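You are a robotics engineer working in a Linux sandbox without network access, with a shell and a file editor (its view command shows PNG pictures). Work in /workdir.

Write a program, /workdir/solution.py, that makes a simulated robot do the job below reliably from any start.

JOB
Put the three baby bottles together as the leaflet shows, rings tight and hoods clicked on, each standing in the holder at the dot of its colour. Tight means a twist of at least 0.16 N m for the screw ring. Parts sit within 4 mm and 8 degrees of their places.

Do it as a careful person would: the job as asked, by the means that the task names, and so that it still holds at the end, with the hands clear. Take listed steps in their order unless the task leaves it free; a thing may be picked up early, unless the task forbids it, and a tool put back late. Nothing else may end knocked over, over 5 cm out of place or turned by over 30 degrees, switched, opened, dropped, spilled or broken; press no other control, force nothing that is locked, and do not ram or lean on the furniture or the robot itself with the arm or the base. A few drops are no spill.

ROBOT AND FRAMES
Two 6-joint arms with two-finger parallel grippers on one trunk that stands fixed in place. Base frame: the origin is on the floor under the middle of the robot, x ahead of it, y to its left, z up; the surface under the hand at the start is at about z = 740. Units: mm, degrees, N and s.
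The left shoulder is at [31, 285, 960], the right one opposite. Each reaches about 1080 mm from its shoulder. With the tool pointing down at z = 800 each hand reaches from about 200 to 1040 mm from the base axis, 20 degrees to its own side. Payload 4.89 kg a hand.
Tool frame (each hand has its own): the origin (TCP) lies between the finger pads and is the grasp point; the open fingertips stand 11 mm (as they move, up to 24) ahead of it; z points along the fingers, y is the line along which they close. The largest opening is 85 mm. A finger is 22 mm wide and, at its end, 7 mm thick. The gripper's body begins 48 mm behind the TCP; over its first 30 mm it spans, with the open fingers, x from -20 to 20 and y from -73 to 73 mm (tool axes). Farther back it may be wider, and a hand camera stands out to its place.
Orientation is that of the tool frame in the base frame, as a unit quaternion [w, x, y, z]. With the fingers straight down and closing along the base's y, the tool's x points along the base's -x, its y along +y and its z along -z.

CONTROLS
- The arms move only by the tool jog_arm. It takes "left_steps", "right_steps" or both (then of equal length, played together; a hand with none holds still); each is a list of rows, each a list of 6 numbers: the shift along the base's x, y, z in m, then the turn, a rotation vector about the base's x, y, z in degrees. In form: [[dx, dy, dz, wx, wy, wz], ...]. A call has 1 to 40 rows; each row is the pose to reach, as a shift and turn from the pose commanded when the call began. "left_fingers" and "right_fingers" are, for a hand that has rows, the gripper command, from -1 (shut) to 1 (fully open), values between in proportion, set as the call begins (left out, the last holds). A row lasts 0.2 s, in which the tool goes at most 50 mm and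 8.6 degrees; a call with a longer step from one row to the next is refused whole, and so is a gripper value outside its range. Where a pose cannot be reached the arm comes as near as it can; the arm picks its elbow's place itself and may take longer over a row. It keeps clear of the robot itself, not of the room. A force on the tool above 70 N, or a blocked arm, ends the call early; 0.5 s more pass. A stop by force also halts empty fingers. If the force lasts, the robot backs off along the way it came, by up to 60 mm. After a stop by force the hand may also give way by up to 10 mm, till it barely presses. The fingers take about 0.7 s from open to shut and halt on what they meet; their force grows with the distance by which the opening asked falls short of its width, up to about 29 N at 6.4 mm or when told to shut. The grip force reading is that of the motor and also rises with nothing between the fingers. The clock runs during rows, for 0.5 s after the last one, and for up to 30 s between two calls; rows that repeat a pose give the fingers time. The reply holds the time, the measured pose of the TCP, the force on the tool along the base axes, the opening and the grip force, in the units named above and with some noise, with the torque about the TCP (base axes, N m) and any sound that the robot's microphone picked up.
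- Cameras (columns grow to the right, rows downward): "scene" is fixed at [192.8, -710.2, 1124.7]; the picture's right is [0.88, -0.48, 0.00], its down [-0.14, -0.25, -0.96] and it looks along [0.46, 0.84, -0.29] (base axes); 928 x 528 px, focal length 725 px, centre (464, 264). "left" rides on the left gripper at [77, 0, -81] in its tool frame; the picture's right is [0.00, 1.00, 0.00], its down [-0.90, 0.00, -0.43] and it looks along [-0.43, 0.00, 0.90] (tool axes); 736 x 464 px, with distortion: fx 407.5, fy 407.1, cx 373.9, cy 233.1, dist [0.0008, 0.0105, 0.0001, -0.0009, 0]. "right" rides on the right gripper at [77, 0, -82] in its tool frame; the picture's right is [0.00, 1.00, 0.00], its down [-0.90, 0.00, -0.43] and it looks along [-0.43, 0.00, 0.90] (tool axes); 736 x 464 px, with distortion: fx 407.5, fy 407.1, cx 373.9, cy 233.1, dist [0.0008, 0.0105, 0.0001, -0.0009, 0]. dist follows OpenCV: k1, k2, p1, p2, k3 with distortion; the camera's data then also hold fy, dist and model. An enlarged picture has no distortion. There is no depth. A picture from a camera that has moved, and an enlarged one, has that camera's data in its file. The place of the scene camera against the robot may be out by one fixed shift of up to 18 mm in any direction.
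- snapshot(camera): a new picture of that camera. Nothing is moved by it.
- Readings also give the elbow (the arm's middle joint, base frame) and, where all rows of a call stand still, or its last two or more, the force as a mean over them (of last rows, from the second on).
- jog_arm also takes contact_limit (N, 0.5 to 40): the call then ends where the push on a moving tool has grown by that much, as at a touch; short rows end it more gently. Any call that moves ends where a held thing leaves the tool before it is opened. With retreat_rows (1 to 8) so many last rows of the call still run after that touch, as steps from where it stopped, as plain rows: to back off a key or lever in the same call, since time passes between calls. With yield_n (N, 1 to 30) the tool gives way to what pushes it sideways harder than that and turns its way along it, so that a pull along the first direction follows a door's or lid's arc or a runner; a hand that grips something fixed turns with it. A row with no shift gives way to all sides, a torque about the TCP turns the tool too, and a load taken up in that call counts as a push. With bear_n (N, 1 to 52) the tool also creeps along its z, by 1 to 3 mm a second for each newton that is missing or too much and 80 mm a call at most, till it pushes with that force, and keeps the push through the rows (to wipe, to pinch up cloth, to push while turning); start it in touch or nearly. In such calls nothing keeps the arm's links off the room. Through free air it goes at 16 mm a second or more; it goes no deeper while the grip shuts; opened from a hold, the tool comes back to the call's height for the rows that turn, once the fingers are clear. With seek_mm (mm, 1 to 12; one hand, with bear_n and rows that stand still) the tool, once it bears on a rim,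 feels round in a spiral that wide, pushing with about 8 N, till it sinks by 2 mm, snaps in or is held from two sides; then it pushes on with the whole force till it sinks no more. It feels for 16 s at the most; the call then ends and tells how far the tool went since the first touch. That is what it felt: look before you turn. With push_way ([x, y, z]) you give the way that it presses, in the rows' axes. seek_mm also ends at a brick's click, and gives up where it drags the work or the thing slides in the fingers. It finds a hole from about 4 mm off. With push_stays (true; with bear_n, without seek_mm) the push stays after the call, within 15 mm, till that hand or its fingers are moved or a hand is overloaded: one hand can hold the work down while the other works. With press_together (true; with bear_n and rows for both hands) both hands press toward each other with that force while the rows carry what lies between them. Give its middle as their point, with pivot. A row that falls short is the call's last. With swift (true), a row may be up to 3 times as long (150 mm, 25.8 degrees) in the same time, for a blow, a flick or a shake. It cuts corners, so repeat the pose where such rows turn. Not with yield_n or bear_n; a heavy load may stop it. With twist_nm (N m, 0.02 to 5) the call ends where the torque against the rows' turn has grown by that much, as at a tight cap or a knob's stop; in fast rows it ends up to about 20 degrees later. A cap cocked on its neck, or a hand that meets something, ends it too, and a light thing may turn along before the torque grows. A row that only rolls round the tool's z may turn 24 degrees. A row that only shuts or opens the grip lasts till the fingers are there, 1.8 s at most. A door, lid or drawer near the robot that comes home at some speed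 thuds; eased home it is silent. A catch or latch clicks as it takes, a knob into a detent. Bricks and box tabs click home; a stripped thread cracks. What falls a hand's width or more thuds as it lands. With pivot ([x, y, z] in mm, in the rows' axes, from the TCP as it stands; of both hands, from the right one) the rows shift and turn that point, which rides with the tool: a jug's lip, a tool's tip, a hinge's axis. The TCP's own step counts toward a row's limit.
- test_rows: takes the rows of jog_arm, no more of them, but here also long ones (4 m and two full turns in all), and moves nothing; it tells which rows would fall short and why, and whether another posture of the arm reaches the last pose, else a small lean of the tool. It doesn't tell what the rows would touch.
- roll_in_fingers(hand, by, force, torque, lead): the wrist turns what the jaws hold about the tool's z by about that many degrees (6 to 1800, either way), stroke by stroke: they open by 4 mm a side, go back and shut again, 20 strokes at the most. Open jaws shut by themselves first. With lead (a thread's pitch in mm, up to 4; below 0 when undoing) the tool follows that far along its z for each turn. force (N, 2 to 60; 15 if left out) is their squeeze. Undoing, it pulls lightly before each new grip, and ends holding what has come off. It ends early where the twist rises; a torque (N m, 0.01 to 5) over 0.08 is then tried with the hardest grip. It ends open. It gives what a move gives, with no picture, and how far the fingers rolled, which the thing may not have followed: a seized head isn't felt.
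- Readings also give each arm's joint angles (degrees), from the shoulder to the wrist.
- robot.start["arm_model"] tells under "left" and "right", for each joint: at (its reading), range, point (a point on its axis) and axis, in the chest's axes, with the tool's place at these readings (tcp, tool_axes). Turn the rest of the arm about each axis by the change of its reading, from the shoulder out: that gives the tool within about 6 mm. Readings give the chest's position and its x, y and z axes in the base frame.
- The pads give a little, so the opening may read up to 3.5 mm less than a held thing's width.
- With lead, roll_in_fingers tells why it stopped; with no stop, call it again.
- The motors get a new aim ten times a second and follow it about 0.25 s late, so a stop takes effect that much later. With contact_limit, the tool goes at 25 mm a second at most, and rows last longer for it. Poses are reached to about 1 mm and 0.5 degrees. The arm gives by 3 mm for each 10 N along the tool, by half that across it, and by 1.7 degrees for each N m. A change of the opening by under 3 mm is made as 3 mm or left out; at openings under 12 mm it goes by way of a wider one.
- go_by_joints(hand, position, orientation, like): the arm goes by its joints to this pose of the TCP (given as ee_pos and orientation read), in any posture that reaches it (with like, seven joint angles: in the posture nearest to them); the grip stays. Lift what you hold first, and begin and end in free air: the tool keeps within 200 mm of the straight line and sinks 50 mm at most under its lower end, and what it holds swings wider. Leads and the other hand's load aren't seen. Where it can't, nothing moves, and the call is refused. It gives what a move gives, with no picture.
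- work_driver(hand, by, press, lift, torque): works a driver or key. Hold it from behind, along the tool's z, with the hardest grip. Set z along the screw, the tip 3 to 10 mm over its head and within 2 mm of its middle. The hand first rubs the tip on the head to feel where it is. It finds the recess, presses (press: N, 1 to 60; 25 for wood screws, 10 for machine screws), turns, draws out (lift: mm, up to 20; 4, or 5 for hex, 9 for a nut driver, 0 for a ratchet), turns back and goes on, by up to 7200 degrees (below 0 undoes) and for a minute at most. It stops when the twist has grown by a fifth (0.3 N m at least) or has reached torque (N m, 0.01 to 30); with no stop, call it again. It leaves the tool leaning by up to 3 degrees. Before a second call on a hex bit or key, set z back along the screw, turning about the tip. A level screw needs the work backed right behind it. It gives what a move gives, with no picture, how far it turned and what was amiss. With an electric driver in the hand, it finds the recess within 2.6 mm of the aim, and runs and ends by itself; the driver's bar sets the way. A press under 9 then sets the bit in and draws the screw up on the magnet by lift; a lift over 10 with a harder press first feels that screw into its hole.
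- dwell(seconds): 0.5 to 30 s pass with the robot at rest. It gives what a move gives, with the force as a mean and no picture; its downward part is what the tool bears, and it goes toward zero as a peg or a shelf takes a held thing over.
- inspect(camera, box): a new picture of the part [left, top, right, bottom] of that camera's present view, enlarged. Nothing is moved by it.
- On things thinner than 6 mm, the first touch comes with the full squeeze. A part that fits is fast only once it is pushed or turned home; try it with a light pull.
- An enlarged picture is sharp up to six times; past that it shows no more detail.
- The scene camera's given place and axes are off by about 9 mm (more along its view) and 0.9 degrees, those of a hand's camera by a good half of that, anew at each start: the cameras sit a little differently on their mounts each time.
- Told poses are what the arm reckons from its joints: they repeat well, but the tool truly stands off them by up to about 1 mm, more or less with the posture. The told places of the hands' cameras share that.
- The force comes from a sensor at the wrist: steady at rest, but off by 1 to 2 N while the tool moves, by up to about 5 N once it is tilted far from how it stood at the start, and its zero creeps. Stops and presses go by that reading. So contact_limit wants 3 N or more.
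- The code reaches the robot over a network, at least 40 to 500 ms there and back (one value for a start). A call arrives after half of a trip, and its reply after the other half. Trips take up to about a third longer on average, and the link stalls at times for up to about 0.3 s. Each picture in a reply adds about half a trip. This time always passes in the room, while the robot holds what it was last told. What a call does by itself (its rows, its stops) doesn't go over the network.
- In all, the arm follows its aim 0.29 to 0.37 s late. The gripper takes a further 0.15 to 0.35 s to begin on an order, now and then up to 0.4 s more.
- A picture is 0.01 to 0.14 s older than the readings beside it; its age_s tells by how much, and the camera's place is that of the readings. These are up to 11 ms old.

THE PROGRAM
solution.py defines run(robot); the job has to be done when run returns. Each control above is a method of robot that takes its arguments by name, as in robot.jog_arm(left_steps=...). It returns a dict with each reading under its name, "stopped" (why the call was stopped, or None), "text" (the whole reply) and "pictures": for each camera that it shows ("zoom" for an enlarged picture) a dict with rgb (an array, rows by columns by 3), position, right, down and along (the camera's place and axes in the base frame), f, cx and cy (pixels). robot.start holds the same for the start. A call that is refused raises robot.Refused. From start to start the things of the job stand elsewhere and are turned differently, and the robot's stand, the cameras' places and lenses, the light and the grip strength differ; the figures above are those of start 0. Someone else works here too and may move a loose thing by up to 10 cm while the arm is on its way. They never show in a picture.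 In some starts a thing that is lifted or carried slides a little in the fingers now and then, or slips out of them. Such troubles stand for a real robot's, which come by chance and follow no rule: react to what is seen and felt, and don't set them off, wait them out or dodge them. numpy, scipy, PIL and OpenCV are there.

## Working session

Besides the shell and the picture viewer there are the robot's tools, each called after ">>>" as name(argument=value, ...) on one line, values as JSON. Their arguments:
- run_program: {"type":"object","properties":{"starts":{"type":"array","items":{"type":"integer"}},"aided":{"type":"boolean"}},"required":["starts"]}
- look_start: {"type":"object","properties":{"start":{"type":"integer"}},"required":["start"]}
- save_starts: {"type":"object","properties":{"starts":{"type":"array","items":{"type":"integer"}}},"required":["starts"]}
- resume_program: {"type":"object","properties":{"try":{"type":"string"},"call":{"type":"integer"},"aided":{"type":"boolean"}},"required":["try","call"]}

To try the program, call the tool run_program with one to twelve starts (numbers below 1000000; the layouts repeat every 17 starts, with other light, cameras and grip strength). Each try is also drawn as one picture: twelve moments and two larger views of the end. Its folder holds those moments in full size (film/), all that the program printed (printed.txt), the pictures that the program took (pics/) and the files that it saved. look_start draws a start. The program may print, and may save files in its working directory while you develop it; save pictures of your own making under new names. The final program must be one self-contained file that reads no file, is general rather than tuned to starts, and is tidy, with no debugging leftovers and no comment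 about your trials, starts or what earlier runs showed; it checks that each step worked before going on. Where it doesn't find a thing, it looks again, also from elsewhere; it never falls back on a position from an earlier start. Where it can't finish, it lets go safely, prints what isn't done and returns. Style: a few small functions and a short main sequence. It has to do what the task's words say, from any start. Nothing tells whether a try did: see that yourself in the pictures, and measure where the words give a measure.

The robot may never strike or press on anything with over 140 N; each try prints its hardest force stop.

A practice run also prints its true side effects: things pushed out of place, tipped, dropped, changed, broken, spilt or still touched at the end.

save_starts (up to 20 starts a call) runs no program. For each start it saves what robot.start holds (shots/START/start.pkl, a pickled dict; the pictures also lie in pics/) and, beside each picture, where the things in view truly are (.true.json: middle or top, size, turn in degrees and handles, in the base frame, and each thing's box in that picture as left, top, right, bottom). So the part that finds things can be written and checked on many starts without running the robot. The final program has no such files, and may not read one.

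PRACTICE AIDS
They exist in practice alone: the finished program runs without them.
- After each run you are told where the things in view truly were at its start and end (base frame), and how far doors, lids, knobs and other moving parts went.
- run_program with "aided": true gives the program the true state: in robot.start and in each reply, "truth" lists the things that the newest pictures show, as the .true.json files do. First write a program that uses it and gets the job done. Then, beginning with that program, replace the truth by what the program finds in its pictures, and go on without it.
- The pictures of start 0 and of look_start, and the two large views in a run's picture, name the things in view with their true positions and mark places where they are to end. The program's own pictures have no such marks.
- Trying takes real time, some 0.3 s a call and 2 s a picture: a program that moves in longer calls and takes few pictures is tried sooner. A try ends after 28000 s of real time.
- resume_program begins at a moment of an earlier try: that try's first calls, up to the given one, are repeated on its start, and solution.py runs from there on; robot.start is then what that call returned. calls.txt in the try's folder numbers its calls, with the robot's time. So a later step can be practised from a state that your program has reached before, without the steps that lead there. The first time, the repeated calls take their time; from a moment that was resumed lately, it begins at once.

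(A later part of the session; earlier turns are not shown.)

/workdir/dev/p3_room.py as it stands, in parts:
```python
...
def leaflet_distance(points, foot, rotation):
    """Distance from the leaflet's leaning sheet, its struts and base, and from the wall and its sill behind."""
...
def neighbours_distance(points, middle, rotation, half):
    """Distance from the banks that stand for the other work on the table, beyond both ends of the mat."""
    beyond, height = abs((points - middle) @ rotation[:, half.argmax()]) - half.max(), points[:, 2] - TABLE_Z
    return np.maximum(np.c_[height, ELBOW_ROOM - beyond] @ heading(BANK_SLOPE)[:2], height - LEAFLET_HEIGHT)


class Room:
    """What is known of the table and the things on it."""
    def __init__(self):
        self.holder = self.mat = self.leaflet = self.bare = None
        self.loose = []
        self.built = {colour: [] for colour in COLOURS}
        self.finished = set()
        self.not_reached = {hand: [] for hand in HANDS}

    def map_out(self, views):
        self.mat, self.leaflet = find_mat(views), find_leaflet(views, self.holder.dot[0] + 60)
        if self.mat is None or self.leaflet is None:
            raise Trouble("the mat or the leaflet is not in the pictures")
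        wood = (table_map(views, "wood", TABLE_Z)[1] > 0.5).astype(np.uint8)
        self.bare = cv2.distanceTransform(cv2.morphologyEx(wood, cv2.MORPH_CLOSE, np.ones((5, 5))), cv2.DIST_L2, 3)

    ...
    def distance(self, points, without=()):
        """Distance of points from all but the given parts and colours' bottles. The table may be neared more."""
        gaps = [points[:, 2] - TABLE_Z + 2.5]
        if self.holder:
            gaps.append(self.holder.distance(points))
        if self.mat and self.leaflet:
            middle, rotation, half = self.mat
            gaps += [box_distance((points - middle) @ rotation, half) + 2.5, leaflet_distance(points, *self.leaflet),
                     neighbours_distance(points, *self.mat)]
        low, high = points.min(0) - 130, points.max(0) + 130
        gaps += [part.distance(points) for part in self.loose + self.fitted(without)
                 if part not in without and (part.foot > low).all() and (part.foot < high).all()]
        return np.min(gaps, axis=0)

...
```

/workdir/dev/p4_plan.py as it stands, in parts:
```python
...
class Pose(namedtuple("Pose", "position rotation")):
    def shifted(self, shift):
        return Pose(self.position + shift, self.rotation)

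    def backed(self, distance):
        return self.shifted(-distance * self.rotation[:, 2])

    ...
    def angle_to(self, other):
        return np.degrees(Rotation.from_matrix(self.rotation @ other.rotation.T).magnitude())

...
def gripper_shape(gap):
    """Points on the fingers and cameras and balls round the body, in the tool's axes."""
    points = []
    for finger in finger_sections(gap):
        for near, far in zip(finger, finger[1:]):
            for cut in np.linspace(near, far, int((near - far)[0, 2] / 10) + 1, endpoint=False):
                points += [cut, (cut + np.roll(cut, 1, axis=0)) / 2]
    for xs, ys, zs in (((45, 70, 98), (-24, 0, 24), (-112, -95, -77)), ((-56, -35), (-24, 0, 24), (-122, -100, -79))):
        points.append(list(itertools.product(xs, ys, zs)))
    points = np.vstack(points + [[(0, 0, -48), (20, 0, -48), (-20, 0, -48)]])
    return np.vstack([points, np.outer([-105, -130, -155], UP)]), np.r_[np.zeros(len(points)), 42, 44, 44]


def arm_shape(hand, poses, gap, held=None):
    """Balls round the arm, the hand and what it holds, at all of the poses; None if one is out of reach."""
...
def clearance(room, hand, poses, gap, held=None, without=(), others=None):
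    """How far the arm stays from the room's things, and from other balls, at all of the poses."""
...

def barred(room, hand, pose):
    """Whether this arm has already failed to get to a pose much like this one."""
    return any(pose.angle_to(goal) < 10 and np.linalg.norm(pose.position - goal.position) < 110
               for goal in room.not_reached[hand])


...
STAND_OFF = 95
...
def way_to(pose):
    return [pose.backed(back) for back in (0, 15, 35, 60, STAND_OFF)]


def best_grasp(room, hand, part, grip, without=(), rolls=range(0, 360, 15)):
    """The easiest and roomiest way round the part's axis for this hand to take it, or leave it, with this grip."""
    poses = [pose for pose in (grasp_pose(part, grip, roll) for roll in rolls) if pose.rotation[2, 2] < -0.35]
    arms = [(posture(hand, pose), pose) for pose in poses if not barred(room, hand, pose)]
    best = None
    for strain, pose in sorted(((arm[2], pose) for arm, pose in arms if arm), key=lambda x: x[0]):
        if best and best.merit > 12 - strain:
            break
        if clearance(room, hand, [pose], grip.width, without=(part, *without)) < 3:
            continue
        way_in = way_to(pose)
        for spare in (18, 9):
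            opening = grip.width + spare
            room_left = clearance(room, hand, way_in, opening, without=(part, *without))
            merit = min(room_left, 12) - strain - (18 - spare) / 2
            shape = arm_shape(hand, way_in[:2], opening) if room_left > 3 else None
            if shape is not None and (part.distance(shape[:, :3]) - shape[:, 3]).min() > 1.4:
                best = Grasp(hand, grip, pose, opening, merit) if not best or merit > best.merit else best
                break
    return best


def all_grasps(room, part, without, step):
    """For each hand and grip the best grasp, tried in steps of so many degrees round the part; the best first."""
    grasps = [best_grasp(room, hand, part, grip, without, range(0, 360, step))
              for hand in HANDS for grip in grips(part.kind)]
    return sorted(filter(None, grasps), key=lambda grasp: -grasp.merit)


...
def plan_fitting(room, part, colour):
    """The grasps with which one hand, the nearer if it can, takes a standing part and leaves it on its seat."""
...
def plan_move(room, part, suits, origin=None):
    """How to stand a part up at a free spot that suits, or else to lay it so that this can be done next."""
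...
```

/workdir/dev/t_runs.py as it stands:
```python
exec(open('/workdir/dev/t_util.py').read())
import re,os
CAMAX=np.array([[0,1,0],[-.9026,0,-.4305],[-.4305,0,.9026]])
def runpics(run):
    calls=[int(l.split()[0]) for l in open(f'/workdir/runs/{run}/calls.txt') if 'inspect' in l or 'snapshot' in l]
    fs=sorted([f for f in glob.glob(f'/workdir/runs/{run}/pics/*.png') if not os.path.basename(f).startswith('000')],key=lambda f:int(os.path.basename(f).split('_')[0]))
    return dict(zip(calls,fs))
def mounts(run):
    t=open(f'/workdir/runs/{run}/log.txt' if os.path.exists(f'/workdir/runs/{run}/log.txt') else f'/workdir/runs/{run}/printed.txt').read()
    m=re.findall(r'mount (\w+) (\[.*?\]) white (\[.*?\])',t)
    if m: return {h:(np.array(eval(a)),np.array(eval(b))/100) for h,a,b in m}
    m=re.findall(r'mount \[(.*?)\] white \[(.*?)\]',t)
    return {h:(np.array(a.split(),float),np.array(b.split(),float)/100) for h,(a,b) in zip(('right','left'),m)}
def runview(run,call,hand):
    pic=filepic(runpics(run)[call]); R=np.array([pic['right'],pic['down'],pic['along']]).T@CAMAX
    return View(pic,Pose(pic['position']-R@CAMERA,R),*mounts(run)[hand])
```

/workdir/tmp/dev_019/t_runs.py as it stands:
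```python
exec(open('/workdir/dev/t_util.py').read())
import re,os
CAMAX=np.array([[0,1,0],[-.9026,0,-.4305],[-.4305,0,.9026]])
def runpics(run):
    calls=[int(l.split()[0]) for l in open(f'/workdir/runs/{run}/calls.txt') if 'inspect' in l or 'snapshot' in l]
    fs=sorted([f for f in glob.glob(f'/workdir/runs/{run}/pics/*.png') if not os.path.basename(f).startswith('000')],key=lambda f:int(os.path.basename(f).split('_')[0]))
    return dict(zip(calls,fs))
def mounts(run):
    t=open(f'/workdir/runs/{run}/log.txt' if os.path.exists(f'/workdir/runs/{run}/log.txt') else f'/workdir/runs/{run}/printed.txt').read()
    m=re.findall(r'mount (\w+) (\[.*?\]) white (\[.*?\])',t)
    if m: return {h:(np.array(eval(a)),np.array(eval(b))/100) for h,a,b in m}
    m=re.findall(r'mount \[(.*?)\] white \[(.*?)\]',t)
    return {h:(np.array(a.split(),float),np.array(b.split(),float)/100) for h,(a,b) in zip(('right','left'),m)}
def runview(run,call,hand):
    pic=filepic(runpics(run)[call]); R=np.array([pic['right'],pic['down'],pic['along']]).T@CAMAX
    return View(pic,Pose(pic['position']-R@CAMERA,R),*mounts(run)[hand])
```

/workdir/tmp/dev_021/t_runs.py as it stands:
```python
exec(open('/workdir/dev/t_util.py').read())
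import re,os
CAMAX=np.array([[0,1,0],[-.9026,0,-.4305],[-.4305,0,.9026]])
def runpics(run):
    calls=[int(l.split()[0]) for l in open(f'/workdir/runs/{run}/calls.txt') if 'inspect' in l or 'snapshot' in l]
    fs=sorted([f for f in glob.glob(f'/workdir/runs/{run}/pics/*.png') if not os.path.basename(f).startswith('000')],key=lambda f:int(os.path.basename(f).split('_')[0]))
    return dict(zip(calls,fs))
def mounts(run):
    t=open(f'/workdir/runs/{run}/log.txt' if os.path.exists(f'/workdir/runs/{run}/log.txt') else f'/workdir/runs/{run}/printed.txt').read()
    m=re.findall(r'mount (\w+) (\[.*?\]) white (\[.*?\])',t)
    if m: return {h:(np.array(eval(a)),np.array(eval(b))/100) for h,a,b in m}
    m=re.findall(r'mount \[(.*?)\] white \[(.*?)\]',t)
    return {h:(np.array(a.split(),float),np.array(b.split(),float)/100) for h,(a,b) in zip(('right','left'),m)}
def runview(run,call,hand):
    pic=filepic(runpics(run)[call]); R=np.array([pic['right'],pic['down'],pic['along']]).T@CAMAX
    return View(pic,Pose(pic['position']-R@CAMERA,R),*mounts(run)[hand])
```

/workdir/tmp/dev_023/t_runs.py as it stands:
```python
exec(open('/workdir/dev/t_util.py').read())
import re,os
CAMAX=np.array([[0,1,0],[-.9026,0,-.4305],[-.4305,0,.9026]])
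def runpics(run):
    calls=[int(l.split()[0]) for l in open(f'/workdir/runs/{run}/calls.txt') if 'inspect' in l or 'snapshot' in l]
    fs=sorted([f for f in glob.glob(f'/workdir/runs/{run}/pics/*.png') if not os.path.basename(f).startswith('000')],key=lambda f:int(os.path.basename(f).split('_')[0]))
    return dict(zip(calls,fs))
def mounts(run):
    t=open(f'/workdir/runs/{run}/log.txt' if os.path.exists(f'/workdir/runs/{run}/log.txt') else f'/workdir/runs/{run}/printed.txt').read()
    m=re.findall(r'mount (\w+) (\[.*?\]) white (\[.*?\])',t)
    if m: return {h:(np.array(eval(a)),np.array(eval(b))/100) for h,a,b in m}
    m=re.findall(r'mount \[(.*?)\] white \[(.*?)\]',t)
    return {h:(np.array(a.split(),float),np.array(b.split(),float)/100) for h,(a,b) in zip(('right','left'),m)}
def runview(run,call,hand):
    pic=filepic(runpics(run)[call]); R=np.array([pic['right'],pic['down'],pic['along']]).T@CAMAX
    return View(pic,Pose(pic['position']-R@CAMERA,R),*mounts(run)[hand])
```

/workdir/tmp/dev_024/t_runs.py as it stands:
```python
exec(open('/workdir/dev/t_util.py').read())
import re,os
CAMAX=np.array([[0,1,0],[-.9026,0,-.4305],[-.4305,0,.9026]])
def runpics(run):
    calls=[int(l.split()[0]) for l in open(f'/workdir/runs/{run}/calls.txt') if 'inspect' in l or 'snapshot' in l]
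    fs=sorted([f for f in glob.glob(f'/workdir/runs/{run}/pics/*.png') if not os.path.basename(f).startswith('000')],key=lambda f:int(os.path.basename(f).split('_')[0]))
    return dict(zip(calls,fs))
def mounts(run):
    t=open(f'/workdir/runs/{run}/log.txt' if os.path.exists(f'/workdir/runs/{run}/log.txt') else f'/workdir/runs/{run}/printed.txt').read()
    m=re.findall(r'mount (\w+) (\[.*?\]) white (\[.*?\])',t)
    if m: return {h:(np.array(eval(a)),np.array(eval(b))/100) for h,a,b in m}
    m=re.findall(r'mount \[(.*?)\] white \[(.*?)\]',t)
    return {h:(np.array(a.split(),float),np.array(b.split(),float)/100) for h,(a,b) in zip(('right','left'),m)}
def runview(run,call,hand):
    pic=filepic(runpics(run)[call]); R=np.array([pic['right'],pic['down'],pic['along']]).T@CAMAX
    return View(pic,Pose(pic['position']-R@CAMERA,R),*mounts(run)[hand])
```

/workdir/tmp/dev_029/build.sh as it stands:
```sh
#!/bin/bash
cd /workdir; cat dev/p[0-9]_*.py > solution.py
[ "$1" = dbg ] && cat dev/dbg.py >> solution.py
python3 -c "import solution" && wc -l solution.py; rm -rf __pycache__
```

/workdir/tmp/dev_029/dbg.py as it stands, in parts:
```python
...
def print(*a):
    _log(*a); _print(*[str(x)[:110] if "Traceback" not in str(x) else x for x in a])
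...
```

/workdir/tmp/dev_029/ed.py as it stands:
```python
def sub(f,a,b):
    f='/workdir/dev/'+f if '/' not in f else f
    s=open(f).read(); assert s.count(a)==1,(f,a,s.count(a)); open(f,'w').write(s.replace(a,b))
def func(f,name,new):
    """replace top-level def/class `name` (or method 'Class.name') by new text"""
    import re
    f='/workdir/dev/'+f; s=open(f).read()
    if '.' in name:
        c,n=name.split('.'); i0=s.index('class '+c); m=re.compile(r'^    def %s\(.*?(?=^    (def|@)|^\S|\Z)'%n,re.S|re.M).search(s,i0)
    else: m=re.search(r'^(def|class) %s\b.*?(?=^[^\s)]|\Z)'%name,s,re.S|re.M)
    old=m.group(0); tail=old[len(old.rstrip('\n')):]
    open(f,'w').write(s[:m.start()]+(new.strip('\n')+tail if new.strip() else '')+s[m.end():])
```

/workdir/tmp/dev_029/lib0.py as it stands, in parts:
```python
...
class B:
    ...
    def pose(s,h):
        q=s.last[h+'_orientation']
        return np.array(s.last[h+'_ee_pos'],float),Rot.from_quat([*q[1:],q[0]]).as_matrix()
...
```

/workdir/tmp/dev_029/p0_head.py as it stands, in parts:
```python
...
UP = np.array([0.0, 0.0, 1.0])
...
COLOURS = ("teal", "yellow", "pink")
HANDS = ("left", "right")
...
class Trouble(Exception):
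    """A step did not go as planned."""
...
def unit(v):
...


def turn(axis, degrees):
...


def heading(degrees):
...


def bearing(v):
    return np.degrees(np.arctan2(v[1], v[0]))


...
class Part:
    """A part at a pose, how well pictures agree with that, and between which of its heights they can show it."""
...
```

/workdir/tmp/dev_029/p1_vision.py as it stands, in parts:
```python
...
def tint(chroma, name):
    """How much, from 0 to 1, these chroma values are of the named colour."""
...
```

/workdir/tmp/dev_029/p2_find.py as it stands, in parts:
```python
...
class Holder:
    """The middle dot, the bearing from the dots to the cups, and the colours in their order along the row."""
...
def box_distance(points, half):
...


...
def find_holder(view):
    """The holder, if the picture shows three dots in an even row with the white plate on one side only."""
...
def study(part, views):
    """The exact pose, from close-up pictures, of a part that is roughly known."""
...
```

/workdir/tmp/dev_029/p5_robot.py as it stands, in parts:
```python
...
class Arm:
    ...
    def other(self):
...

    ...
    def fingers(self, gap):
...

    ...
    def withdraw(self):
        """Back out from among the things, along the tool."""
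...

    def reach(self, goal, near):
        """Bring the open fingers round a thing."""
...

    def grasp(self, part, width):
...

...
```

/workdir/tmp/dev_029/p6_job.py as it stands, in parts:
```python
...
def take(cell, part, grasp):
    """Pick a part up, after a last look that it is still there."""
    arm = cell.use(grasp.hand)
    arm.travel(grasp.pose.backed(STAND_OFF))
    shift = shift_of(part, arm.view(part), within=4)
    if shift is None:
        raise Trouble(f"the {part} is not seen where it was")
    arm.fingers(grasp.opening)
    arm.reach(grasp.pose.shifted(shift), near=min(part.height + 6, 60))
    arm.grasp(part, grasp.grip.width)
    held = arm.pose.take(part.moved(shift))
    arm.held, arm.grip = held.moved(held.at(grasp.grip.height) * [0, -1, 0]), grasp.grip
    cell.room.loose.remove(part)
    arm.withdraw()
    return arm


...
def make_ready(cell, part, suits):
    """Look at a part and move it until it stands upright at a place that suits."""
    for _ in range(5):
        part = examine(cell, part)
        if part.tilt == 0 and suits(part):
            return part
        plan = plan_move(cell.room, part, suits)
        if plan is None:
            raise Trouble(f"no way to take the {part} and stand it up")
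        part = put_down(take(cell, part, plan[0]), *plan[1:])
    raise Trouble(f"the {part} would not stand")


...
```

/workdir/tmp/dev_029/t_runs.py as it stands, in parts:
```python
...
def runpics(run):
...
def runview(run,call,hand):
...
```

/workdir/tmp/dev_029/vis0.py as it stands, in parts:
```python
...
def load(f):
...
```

View /workdir/tmp/m.png

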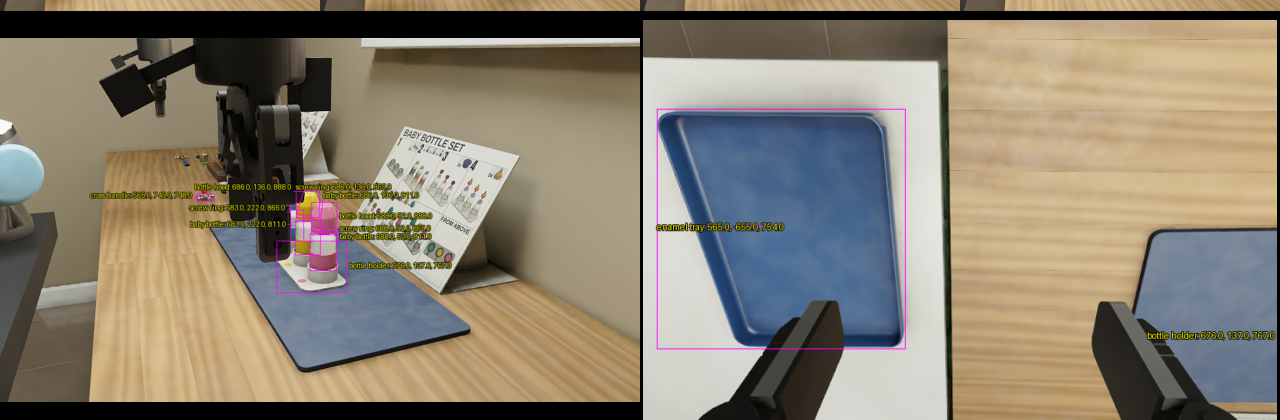

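```bash
cd /workdir; cat > tmp/t204.py <<'E'
__name__='x'
exec(open('/workdir/dev/t_runs.py').read())
run='031_start204'
rp=runpics(run); cs=[c for c in rp if 43<c<=71]; print(cs)
views=[runview(run,c,'left' if 'left' in rp[c] else 'right') for c in cs]
room=Room(); 
room.holder=find_holder(views[4]) or find_holder(views[3])
room.map_out(views); print(room.mat[0],bearing(room.mat[1][:,0]),room.mat[2])
import pickle; pickle.dump((room.mat,room.leaflet,room.bare,vars(room.holder)),open('/workdir/tmp/room204.pkl','wb'))
# teat
v=runview(run,541,'right')
vs=[runview(run,c,'right') for c in rp if 530<c<=537]
p=Part('teat','tan',np.array([470.6,-225.8,755.8]),unit(np.array([1,-0.1,0.05])))
p=study(p,vs); print(p.foot,p.axis,p.tilt)
room.loose=[p]
gs=all_grasps(room,p,(p,),15)
for g in gs:
    poses=[g.pose.backed(b) for b in range(0,20)]
    print(g.hand,g.grip,g.opening,round(g.merit,1),g.pose.position.round(1),[round(clearance(room,g.hand,[q],g.opening,without=(p,)),1) for q in poses[:14:2]])
# true mat edge from the zoom picture
for c in (537,541):
    v=runview(run,c,'right'); b=(tint(v.chroma,'blue')>0.5)
    ys,xs=np.nonzero(b)
    print(c,[m for m in dir(v) if not m.startswith('_')])
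pickle.dump(vars(p),open('/workdir/tmp/teat204.pkl','wb'))
E
python tmp/t204.py
```

```text
[48, 51, 54, 57, 62, 65, 68, 71]
[644.   89.5 740. ] 89.99999999999999 [347.5 152.   10. ]
[ 470.59 -226.23  757.38] [ 0.99 -0.1  -0.03] 91.56495493740802
right Grip(height=9.5, depth=3, lean=-100, width=25) 43 8.2 [ 476.9 -226.9  778.1] [np.float64(10.2), np.float64(12.2), np.float64(14.2), np.float64(16.1), np.float64(18.1), np.float64(20.1), np.float64(22.1)]
right Grip(height=9.5, depth=3, lean=-90, width=25) 43 7.5 [ 480.6 -227.2  778.4] [np.float64(8.3), np.float64(10.3), np.float64(12.3), np.float64(14.3), np.float64(16.3), np.float64(18.3), np.float64(20.3)]
right Grip(height=9.5, depth=3, lean=-115, width=25) 43 7.4 [ 471.6 -226.3  776.6] [np.float64(13.0), np.float64(14.9), np.float64(16.7), np.float64(18.6), np.float64(20.5), np.float64(22.4), np.float64(24.3)]
left Grip(height=9.5, depth=3, lean=-100, width=25) 43 7.1 [ 476.9 -226.9  778.1] [np.float64(10.2), np.float64(12.2), np.float64(14.2), np.float64(16.1), np.float64(18.1), np.float64(20.1), np.float64(22.1)]
left Grip(height=9.5, depth=3, lean=-90, width=25) 43 6.4 [ 480.6 -227.2  778.4] [np.float64(8.3), np.float64(10.3), np.float64(12.3), np.float64(14.3), np.float64(16.3), np.float64(18.3), np.float64(20.3)]
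left Grip(height=9.5, depth=3, lean=-115, width=25) 43 6.3 [ 471.6 -226.3  776.6] [np.float64(13.0), np.float64(14.9), np.float64(16.7), np.float64(18.6), np.float64(20.5), np.float64(22.4), np.float64(24.3)]
left Grip(height=9.5, depth=3, lean=100, width=25) 43 3.3 [ 476.9 -226.9  778.1] [np.float64(10.2), np.float64(12.2), np.float64(14.2), np.float64(16.1), np.float64(18.1), np.float64(20.1), np.float64(22.1)]
left Grip(height=9.5, depth=3, lean=115, width=25) 43 2.7 [ 471.6 -226.3  776.6] [np.float64(13.0), np.float64(14.9), np.float64(16.7), np.float64(18.6), np.float64(20.5), np.float64(22.4), np.float64(24.3)]
left Grip(height=9.5, depth=3, lean=90, width=25) 43 2.4 [ 480.6 -227.2  778.4] [np.float64(8.3), np.float64(10.3), np.float64(12.3), np.float64(14.3), np.float64(16.3), np.float64(18.3), np.float64(20.3)]
left Grip(height=9.5, depth=3, lean=-135, width=25) 43 2.3 [ 465.5 -225.7  772.5] [np.float64(11.3), np.float64(12.7), np.float64(14.2), np.float64(15.7), np.float64(17.1), np.float64(18.6), np.float64(20.0)]
right Grip(height=9.5, depth=3, lean=100, width=25) 43 2.2 [ 476.9 -226.9  778.1] [np.float64(10.2), np.float64(12.2), np.float64(14.2), np.float64(16.1), np.float64(18.1), np.float64(20.1), np.float64(22.1)]
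right Grip(height=9.5, depth=3, lean=115, width=25) 43 1.5 [ 471.6 -226.3  776.6] [np.float64(13.0), np.float64(14.9), np.float64(16.7), np.float64(18.6), np.float64(20.5), np.float64(22.4), np.float64(24.3)]
right Grip(height=9.5, depth=3, lean=-65, width=25) 43 -0.2 [ 489.  -233.1  775.5] [np.float64(4.9), np.float64(6.1), np.float64(5.6), np.float64(5.0), np.float64(4.8), np.float64(5.5), np.float64(7.0)]
left Grip(height=9.5, depth=3, lean=135, width=25) 43 -1.4 [ 465.5 -225.7  772.5] [np.float64(11.3), np.float64(12.7), np.float64(14.2), np.float64(15.7), np.float64(17.1), np.float64(18.6), np.float64(20.0)]
right Grip(height=9.5, depth=3, lean=-50, width=25) 43 -3.1 [ 494.1 -228.6  773. ] [np.float64(4.1), np.float64(3.1), np.float64(4.5), np.float64(6.0), np.float64(7.5), np.float64(9.0), np.float64(10.5)]
left Grip(height=9.5, depth=3, lean=-65, width=25) 43 -3.3 [ 489.5 -228.1  776.1] [np.float64(3.8), np.float64(5.6), np.float64(7.3), np.float64(9.1), np.float64(10.9), np.float64(12.7), np.float64(14.5)]
right Grip(height=9.5, depth=3, lean=-135, width=25) 43 -3.9 [ 465.9 -221.8  772. ] [np.float64(4.2), np.float64(5.6), np.float64(7.0), np.float64(8.4), np.float64(9.8), np.float64(11.2), np.float64(12.6)]
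left Grip(height=9.5, depth=3, lean=65, width=25) 43 -7.8 [ 489.5 -228.1  776.1] [np.float64(3.8), np.float64(5.6), np.float64(7.3), np.float64(9.1), np.float64(10.9), np.float64(12.7), np.float64(14.5)]
right Grip(height=9.5, depth=3, lean=65, width=25) 34 -12.2 [ 490.  -223.2  775.5] [np.float64(3.7), np.float64(2.7), np.float64(1.8), np.float64(1.9), np.float64(3.6), np.float64(5.4), np.float64(7.1)]
537 ['axes', 'block', 'block_fingers', 'centre', 'chroma', 'focal', 'from_above', 'grain', 'light', 'on_level', 'open', 'position', 'project', 'remount', 'sample', 'sees', 'told', 'tool']
541 ['axes', 'block', 'block_fingers', 'centre', 'chroma', 'focal', 'from_above', 'grain', 'light', 'on_level', 'open', 'position', 'project', 'remount', 'sample', 'sees', 'told', 'tool']
```

```bash
cd /workdir; cp -r dev tmp/dev_031; python - <<'E'
import sys; sys.path.insert(0,'dev')
from ed import *
sub('dev/p4_plan.py','''        for near, far in zip(finger, finger[1:]):
            for cut in np.linspace(near, far, int((near - far)[0, 2] / 10) + 1, endpoint=False):''','''        for near, far, count in zip(finger, finger[1:], (9, 2, 2, 3)):
            for cut in np.linspace(near, far, count, endpoint=False):''')
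func('dev/p4_plan.py','barred','''def barred(room, hand, pose):
    """Whether this arm has failed to get to a pose much like this one, or a grasp at this very one has just failed."""
    return any(np.linalg.norm(pose.position - other.position) < within and pose.angle_to(other) < 10
               for others, within in ((room.not_reached[hand], 110), (room.failed_grasps, 6)) for other in others)
''')
sub('dev/p3_room.py','''        self.not_reached = {hand: [] for hand in HANDS}
''','''        self.not_reached = {hand: [] for hand in HANDS}
        self.failed_grasps = []
''')
sub('dev/p3_room.py','''            gaps += [box_distance((points - middle) @ rotation, half) + 2.5, leaflet_distance(points, *self.leaflet),
                     neighbours_distance(points, *self.mat)]''','''            gaps += [box_distance((points - middle) @ rotation, half + [2.5, 2.5, 0]) + 2.5,
                     leaflet_distance(points, *self.leaflet), neighbours_distance(points, *self.mat)]''')
sub('dev/p6_job.py','''    arm.fingers(grasp.opening)
    arm.reach(grasp.pose.shifted(shift), near=min(part.height + 6, 60))''','''    arm.fingers(grasp.opening)
    cell.room.failed_grasps.append(grasp.pose)
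    arm.reach(grasp.pose.shifted(shift), near=min(part.height + 6, 60))''')
sub('dev/p6_job.py','''    cell.room.loose.remove(part)
    arm.withdraw()
    return arm''','''    cell.room.loose.remove(part)
    arm.withdraw()
    cell.room.failed_grasps.clear()
    return arm''')
sub('dev/p6_job.py','''        if plan is None:
            raise Trouble(f"no way to take the {part} and stand it up")''','''        if plan is None:
            cell.room.failed_grasps.clear()
            raise Trouble(f"no way to take the {part} and stand it up")''')
sub('dev/p4_plan.py','for back in (0, 15, 35, 60, STAND_OFF)]','for back in (0, 7, 15, 35, 60, STAND_OFF)]')
sub('dev/p4_plan.py','arm_shape(hand, way_in[:2], opening)','arm_shape(hand, way_in[:3], opening)')
E
sed -n 1,12p dev/t_util.py | cut -c1-160
cat > tmp/t204b.py <<'E'
__name__='x'
exec(open('/workdir/dev/t_plan.py').read())
m,l,b,h=pickle.load(open('/workdir/tmp/room204.pkl','rb'))
for foot,tilt in (((470.6,-225.8,755.8),87),((470.6,-226.2,757.4),91.5)):
    room=Room(); room.mat,room.leaflet,room.bare=m,l,b; room.holder=Holder(**h)
    p=Part('teat','tan',np.array(foot),turn(heading(90-6),tilt)@UP); room.loose=[p]
    for c in COLOURS: room.built[c]+=['bottle','vent']
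    for k in range(5):
        t0=time.process_time(); mv=plan_move(room,p,lambda q:plan_fitting(room,q,'pink'))
        if not mv: print('none'); break
        print(g(mv[0]),mv[0].pose.position.round(),'->',g(mv[1]),'t%.0f'%mv[2].tilt,'%.1fs'%(time.process_time()-t0))
        room.failed_grasps.append(mv[0].pose)
E
bash dev/build.sh dbg; python tmp/t204b.py
```

```text
import sys,time; sys.path.insert(0,'/workdir/dev')
import glob
for f in sorted(glob.glob('/workdir/dev/p[0-9]_*.py')): exec(compile(open(f).read(),f,'exec'))
import data
np.set_printoptions(precision=2, suppress=True, linewidth=200)
KIND={'baby bottle':'bottle','vent insert':'vent','bottle teat':'teat','screw ring':'ring','bottle hood':'hood'}
def draw(img,view,part,col=(0,255,0),scale=1,off=(0,0)):
    P,N,o=contour(part,view.position)
    for (u,v),oo in zip(view.project(P),o):
        cv2.circle(img,(int(((u-off[0]+.5)*scale-.5)*16),int(((v-off[1]+.5)*scale-.5)*16)),16,col if oo else (255,0,0),-1,cv2.LINE_AA,4)
def crop(view,part,size=300,k=1.35,others=()):
    u,v=view.project(part.middle); r=part.size*k*view.focal[0]/((part.middle-view.position)@view.axes[2])
1788 solution.py
r lean-35 h9.5 op34 m-10 tilt52 [ 497. -229.  769.] -> r lean-35 h9.5 op43 m-1 tilt35 t0 1.5sTraceback (most recent call last):
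  File "<stdin>", line 6, in <module>
  File "/workdir/dev/ed.py", line 7, in func
    f='/workdir/dev/'+f; s=open(f).read()
                           ~~~~^^^
FileNotFoundError: [Errno 2] No such file or directory: '/workdir/dev/dev/p4_plan.py'
Traceback (most recent call last):
  File "/workdir/tmp/t204b.py", line 12, in <module>
    room.failed_grasps.append(mv[0].pose)
    ^^^^^^^^^^^^^^^^^^
AttributeError: 'Room' object has no attribute 'failed_grasps'
```

```bash
cd /workdir; cat dev/ed.py; diff -r dev tmp/dev_031 | head
```

```text
def sub(f,a,b):
    f='/workdir/dev/'+f if '/' not in f else f
    s=open(f).read(); assert s.count(a)==1,(f,a,s.count(a)); open(f,'w').write(s.replace(a,b))
def func(f,name,new):
    """replace top-level def/class `name` (or method 'Class.name') by new text"""
    import re
    f='/workdir/dev/'+f; s=open(f).read()
    if '.' in name:
        c,n=name.split('.'); i0=s.index('class '+c); m=re.compile(r'^    def %s\(.*?(?=^    (def|@)|^\S|\Z)'%n,re.S|re.M).search(s,i0)
    else: m=re.search(r'^(def|class) %s\b.*?(?=^[^\s)]|\Z)'%name,s,re.S|re.M)
    old=m.group(0); tail=old[len(old.rstrip('\n')):]
    open(f,'w').write(s[:m.start()]+(new.strip('\n')+tail if new.strip() else '')+s[m.end():])
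diff -r dev/p4_plan.py tmp/dev_031/p4_plan.py
63,64c63,64
<         for near, far, count in zip(finger, finger[1:], (9, 2, 2, 3)):
<             for cut in np.linspace(near, far, count, endpoint=False):
---
>         for near, far in zip(finger, finger[1:]):
>             for cut in np.linspace(near, far, int((near - far)[0, 2] / 10) + 1, endpoint=False):
```

```bash
cd /workdir; python - <<'E'
import sys; sys.path.insert(0,'dev')
from ed import *
func('p4_plan.py','barred','''def barred(room, hand, pose):
    """Whether this arm has failed to get to a pose much like this one, or a grasp at this very one has just failed."""
    return any(np.linalg.norm(pose.position - other.position) < within and pose.angle_to(other) < 10
               for others, within in ((room.not_reached[hand], 110), (room.failed_grasps, 6)) for other in others)
''')
sub('p3_room.py','''        self.not_reached = {hand: [] for hand in HANDS}
''','''        self.not_reached = {hand: [] for hand in HANDS}
        self.failed_grasps = []
''')
sub('p3_room.py','''            gaps += [box_distance((points - middle) @ rotation, half) + 2.5, leaflet_distance(points, *self.leaflet),
                     neighbours_distance(points, *self.mat)]''','''            gaps += [box_distance((points - middle) @ rotation, half + [2.5, 2.5, 0]) + 2.5,
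                     leaflet_distance(points, *self.leaflet), neighbours_distance(points, *self.mat)]''')
sub('p6_job.py','''    arm.fingers(grasp.opening)
    arm.reach(grasp.pose.shifted(shift), near=min(part.height + 6, 60))''','''    arm.fingers(grasp.opening)
    cell.room.failed_grasps.append(grasp.pose)
    arm.reach(grasp.pose.shifted(shift), near=min(part.height + 6, 60))''')
sub('p6_job.py','''    cell.room.loose.remove(part)
    arm.withdraw()
    return arm''','''    cell.room.loose.remove(part)
    arm.withdraw()
    cell.room.failed_grasps.clear()
    return arm''')
sub('p6_job.py','''        if plan is None:
            raise Trouble(f"no way to take the {part} and stand it up")''','''        if plan is None:
            cell.room.failed_grasps.clear()
            raise Trouble(f"no way to take the {part} and stand it up")''')
sub('p4_plan.py','for back in (0, 15, 35, 60, STAND_OFF)]','for back in (0, 7, 15, 35, 60, STAND_OFF)]')
sub('p4_plan.py','arm_shape(hand, way_in[:2], opening)','arm_shape(hand, way_in[:3], opening)')
E
bash dev/build.sh dbg; python tmp/t204b.py; (python dev/t_plan.py 0 5 6 13 19 > tmp/plan_a.txt &  python dev/t_plan.py 20 24 26 28 29 > tmp/plan_b.txt; wait); grep -c . tmp/plan_a.txt tmp/plan_b.txt; grep -h -E 'NO PLAN|move' tmp/plan_a.txt tmp/plan_b.txt | cut -c1-200
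```

```text
1792 solution.py
r lean-90 h9.5 op43 m7 tilt3 [ 479. -227.  778.] -> r lean-90 h9.5 op43 m1 tilt53 t37 1.3s
l lean90 h9.5 op43 m2 tilt3 [ 479. -227.  778.] -> l lean90 h9.5 op43 m-2 tilt53 t37 1.1s
r lean100 h9.5 op43 m2 tilt13 [ 475. -226.  777.] -> r lean100 h9.5 op43 m-2 tilt63 t37 1.0s
l lean100 h9.5 op43 m-5 tilt20 [ 475. -232.  776.] -> l lean100 h9.5 op43 m-9 tilt64 t37 1.4s
r lean-100 h9.5 op43 m7 tilt13 [ 475. -226.  777.] -> r lean-100 h9.5 op43 m10 tilt10 t110 3.4s
r lean-90 h9.5 op43 m8 tilt2 [ 481. -227.  778.] -> r lean-90 h9.5 op43 m1 tilt53 t37 1.0s
l lean90 h9.5 op43 m2 tilt2 [ 481. -227.  778.] -> l lean90 h9.5 op43 m-2 tilt53 t37 1.2s
r lean100 h9.5 op43 m2 tilt8 [ 477. -227.  778.] -> r lean100 h9.5 op43 m-2 tilt63 t37 1.4s
l lean100 h9.5 op43 m-4 tilt17 [ 476. -232.  777.] -> l lean100 h9.5 op43 m-9 tilt64 t37 1.0s
r lean-100 h9.5 op43 m8 tilt8 [ 477. -227.  778.] -> r lean-100 h9.5 op43 m10 tilt10 t110 2.5s
tmp/plan_a.txt:80
tmp/plan_b.txt:80
yellow bottle [846. 424. 767.] t90  | move l lean-90 h38 op70 m12 tilt0 -> [553. 504. 766.] t90 m11 | move l lean-65 h72 op66 m1 tilt29 -> [552. 303. 750.] t0 m1 | fit l lean0 h74 op66 m12 tilt0 -> m7
vent          [473. 365. 744.] t16  | move l lean-20 h15 op52 m10 tilt6 -> [532. 283. 750.] t0 m9 | fit l lean0 h15 op52 m12 tilt0 -> m11 0.9s
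vent          [755. 448. 746.] t24  | move l lean0 h15 op52 m5 tilt24 -> [572. 303. 750.] t0 m12 | fit l lean0 h15 op52 m12 tilt0 -> m11 1.1s
teat          [ 711. -266.  747.] t26  | move r lean-20 h9.5 op43 m5 tilt13 -> [752. -37. 750.] t0 m4 | fit r lean0 h8 op43 m9 tilt0 -> m11 2.5s
yellow bottle [891. 375. 767.] t91  | move l lean-100 h108 op41 m-13 tilt31 -> [727. 554. 766.] t90 m10 | move l lean65 h38 op70 m-5 tilt29 -> [805.  53. 750.] t0 m-9 | fit l lean0 h74 op66 m12 tilt0 
vent          [562. 240. 752.] t15  | move l lean0 h15 op52 m6 tilt15 -> [805. 133. 750.] t0 m11 | fit l lean0 h15 op52 m11 tilt0 -> m12 1.3s
vent          [565. 329. 750.] t20  | move l lean20 h15 op52 m10 tilt0 -> [805. 133. 750.] t0 m7 | fit l lean0 h15 op52 m11 tilt0 -> m11 1.1s
vent          [527. 458. 742.] t14  | move l lean0 h15 op52 m2 tilt14 -> [565. 313. 750.] t0 m12 | fit l lean0 h15 op52 m12 tilt0 -> m11 0.8s
teat          [ 567. -211.  750.] t32  | move l lean-20 h9.5 op43 m6 tilt12 -> [564. -27. 750.] t0 m4 | fit r lean0 h8 op43 m9 tilt0 -> m11 2.4s
yellow ring   [ 659. -214.  750.] t25  | move r lean-20 h8 op68 m7 tilt12 -> [804.  13. 750.] t0 m4 | fit l lean0 h6 op68 m8 tilt0 -> m11 | screw 10/10 best r m-4 2.8s
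vent          [713. 387. 753.] t11  | move l lean0 h15 op52 m9 tilt11 -> [531. 303. 750.] t0 m12 | fit l lean0 h15 op52 m12 tilt0 -> m12 1.3s
vent          [542. 114. 750.] t24  | move l lean20 h15 op52 m9 tilt7 -> [752.  24. 750.] t0 m7 | fit l lean0 h15 op52 m12 tilt0 -> m11 1.4s
vent          [618. 450. 753.] t78  | move l lean-50 h15 op52 m5 tilt28 -> [531. 303. 750.] t0 m-1 | fit l lean0 h15 op52 m12 tilt0 -> m11 1.1s
teat          [488. -81. 750.] t32  | move l lean0 h8 op43 m4 tilt32 -> [752.  24. 750.] t0 m9 | fit l lean0 h8 op43 m9 tilt0 -> m11 3.2s
teat          [ 812. -217.  746.] t21  | move r lean-20 h9.5 op43 m9 tilt1 -> [752. -16. 750.] t0 m4 | fit r lean0 h8 op43 m9 tilt0 -> m11 2.6s
yellow bottle [911. 518. 761.] t87  | move l lean-90 h38 op70 m7 tilt3 -> [638. 547. 766.] t90 m11 | move l lean-65 h72 op66 m1 tilt29 -> [636. 346. 750.] t0 m1 | fit l lean0 h74 op66 m12 tilt0 -> m7 
teat          [ 594. -131.  750.] t19  | move l lean0 h8 op43 m6 tilt19 -> [613. -34. 750.] t0 m9 | fit r lean0 h8 op43 m9 tilt0 -> m11 3.1s
vent          [519. 279. 751.] t11  | move l lean0 h15 op52 m8 tilt11 -> [531. 334. 750.] t0 m12 | fit l lean0 h15 op52 m12 tilt0 -> m11 1.8s
vent          [474. 437. 744.] t15  | move l lean-20 h15 op52 m9 tilt7 -> [531. 334. 750.] t0 m8 | fit l lean0 h15 op52 m12 tilt0 -> m11 1.6s
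teat          [ 554. -218.  754.] t13  | move l lean0 h8 op43 m9 tilt13 -> [593. -66. 750.] t0 m9 | fit r lean0 h8 op43 m9 tilt0 -> m11 2.9s
yellow bottle [899. 461. 767.] t91  | move l lean-115 h108 op50 m6 tilt28 -> [720. 537. 766.] t90 m7 | move l lean65 h38 op70 m-5 tilt29 -> [624. 215. 750.] t0 m-7 | fit l lean0 h74 op66 m12 tilt0 -> 
pink bottle   [ 835. -172.  750.] t 0  | move r lean0 h74 op66 m12 tilt0 -> [806.  -3. 750.] t0 m10 | fit l lean0 h74 op66 m10 tilt0 -> m3 2.1s
vent          [781. 440. 751.] t18  | move l lean20 h15 op52 m11 tilt2 -> [624. 215. 750.] t0 m8 | fit l lean0 h15 op52 m12 tilt0 -> m7 0.8s
pink bottle   [ 901. -135.  767.] t91  | move r lean-115 h108 op50 m4 tilt28 -> [ 696. -329.  766.] t90 m7 | move r lean-65 h72 op66 m1 tilt29 -> [799. -10. 750.] t0 m-8 | fit r lean0 h74 op66 m11 til
vent          [530. 312. 740.] t 0  | move l lean-20 h15 op52 m7 tilt20 -> [567. 296. 750.] t0 m9 | fit l lean0 h15 op52 m12 tilt0 -> m12 1.5s
vent          [590. 398. 749.] t14  | move l lean20 h15 op52 m10 tilt6 -> [567. 316. 750.] t0 m9 | fit l lean0 h15 op52 m12 tilt0 -> m11 1.2s
teat          [586.  -2. 751.] t18  | move r lean20 h9.5 op43 m10 tilt2 -> [801.  70. 750.] t0 m-0 | fit l lean0 h8 op43 m9 tilt0 -> m12 1.8s
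teat          [537. -85. 750.] t19  | move l lean0 h8 op43 m6 tilt19 -> [558. -24. 750.] t0 m9 | fit r lean0 h8 op43 m9 tilt0 -> m11 3.1s
vent          [475. 444. 742.] t14  | move l lean-20 h15 op52 m7 tilt10 -> [535. 363. 750.] t0 m8 | fit l lean0 h15 op52 m12 tilt0 -> m12 1.4s
vent          [478. 297. 760.] t89  | move r lean-35 h15 op52 m-2 tilt54 -> [515. 323. 750.] t0 m4 | fit l lean0 h15 op52 m12 tilt0 -> m11 1.4s
teat          [ 605. -116.  748.] t17  | move l lean20 h9.5 op43 m7 tilt3 -> [752.  60. 750.] t0 m2 | fit l lean0 h8 op43 m9 tilt0 -> m12 3.2s
teat          [ 727. -209.  747.] t26  | move r lean-20 h9.5 op43 m6 tilt13 -> [751.  21. 750.] t0 m4 | fit l lean0 h8 op43 m9 tilt0 -> m11 2.8s
yellow ring   [ 613. -198.  750.] t16  | move r lean0 h6 op68 m7 tilt16 -> [752.  41. 750.] t0 m9 | fit l lean0 h6 op68 m8 tilt0 -> m12 | screw 9/9 best r m-4 3.3s
teat          [545.  60. 750.] t28  | move l lean0 h8 op43 m3 tilt28 -> [642. 194. 750.] t0 m9 | fit l lean0 h8 op43 m9 tilt0 -> m9 3.8s
teat          [ 856. -185.  747.] t26  | move r lean-20 h9.5 op43 m6 tilt13 -> [782. -46. 750.] t0 m4 | fit r lean0 h8 op43 m9 tilt0 -> m7 2.4s
yellow ring   [ 659. -214.  749.] t23  | move r lean-20 h8 op68 m7 tilt11 -> [782. -66. 750.] t0 m5 | fit r lean0 h6 op68 m9 tilt0 -> m8 | screw 13/17 best l m-13 3.2s
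teal bottle   [828. -30. 750.] t 0  | move l lean-20 h72 op66 m8 tilt20 -> [801.  75. 750.] t0 m9 | fit l lean0 h74 op66 m12 tilt0 -> m12 2.6s
pink bottle   [ 832. -238.  769.] t91  | move r lean-100 h108 op50 m7 tilt9 -> [ 536. -331.  766.] t90 m9 | move r lean-65 h108 op50 m7 tilt29 -> [ 786. -106.  750.] t0 m1 | fit r lean0 h74 op66 m12 t
vent          [533. 486. 747.] t35  | move l lean-20 h15 op52 m6 tilt17 -> [575. 329. 750.] t0 m8 | fit l lean0 h15 op52 m12 tilt0 -> m11 0.8s
teat          [ 562. -148.  750.] t17  | move l lean0 h8 op43 m2 tilt17 -> [802.  55. 750.] t0 m9 | fit l lean0 h8 op43 m9 tilt0 -> m11 2.1s
teat          [567. -23. 751.] t35  | move l lean20 h9.5 op43 m4 tilt15 -> [584. -51. 750.] t0 m4 | fit r lean0 h8 op43 m9 tilt0 -> m11 2.0s
yellow ring   [ 689. -212.  750.] t27  | move r lean-20 h8 op68 m7 tilt7 -> [803.  -5. 750.] t0 m4 | fit r lean0 h6 op68 m8 tilt0 -> m10 | screw 10/10 best r m-4 1.8s
```

```bash
cd /workdir; awk 'length>120' dev/p*.py | head
```

```text
(no output)
```

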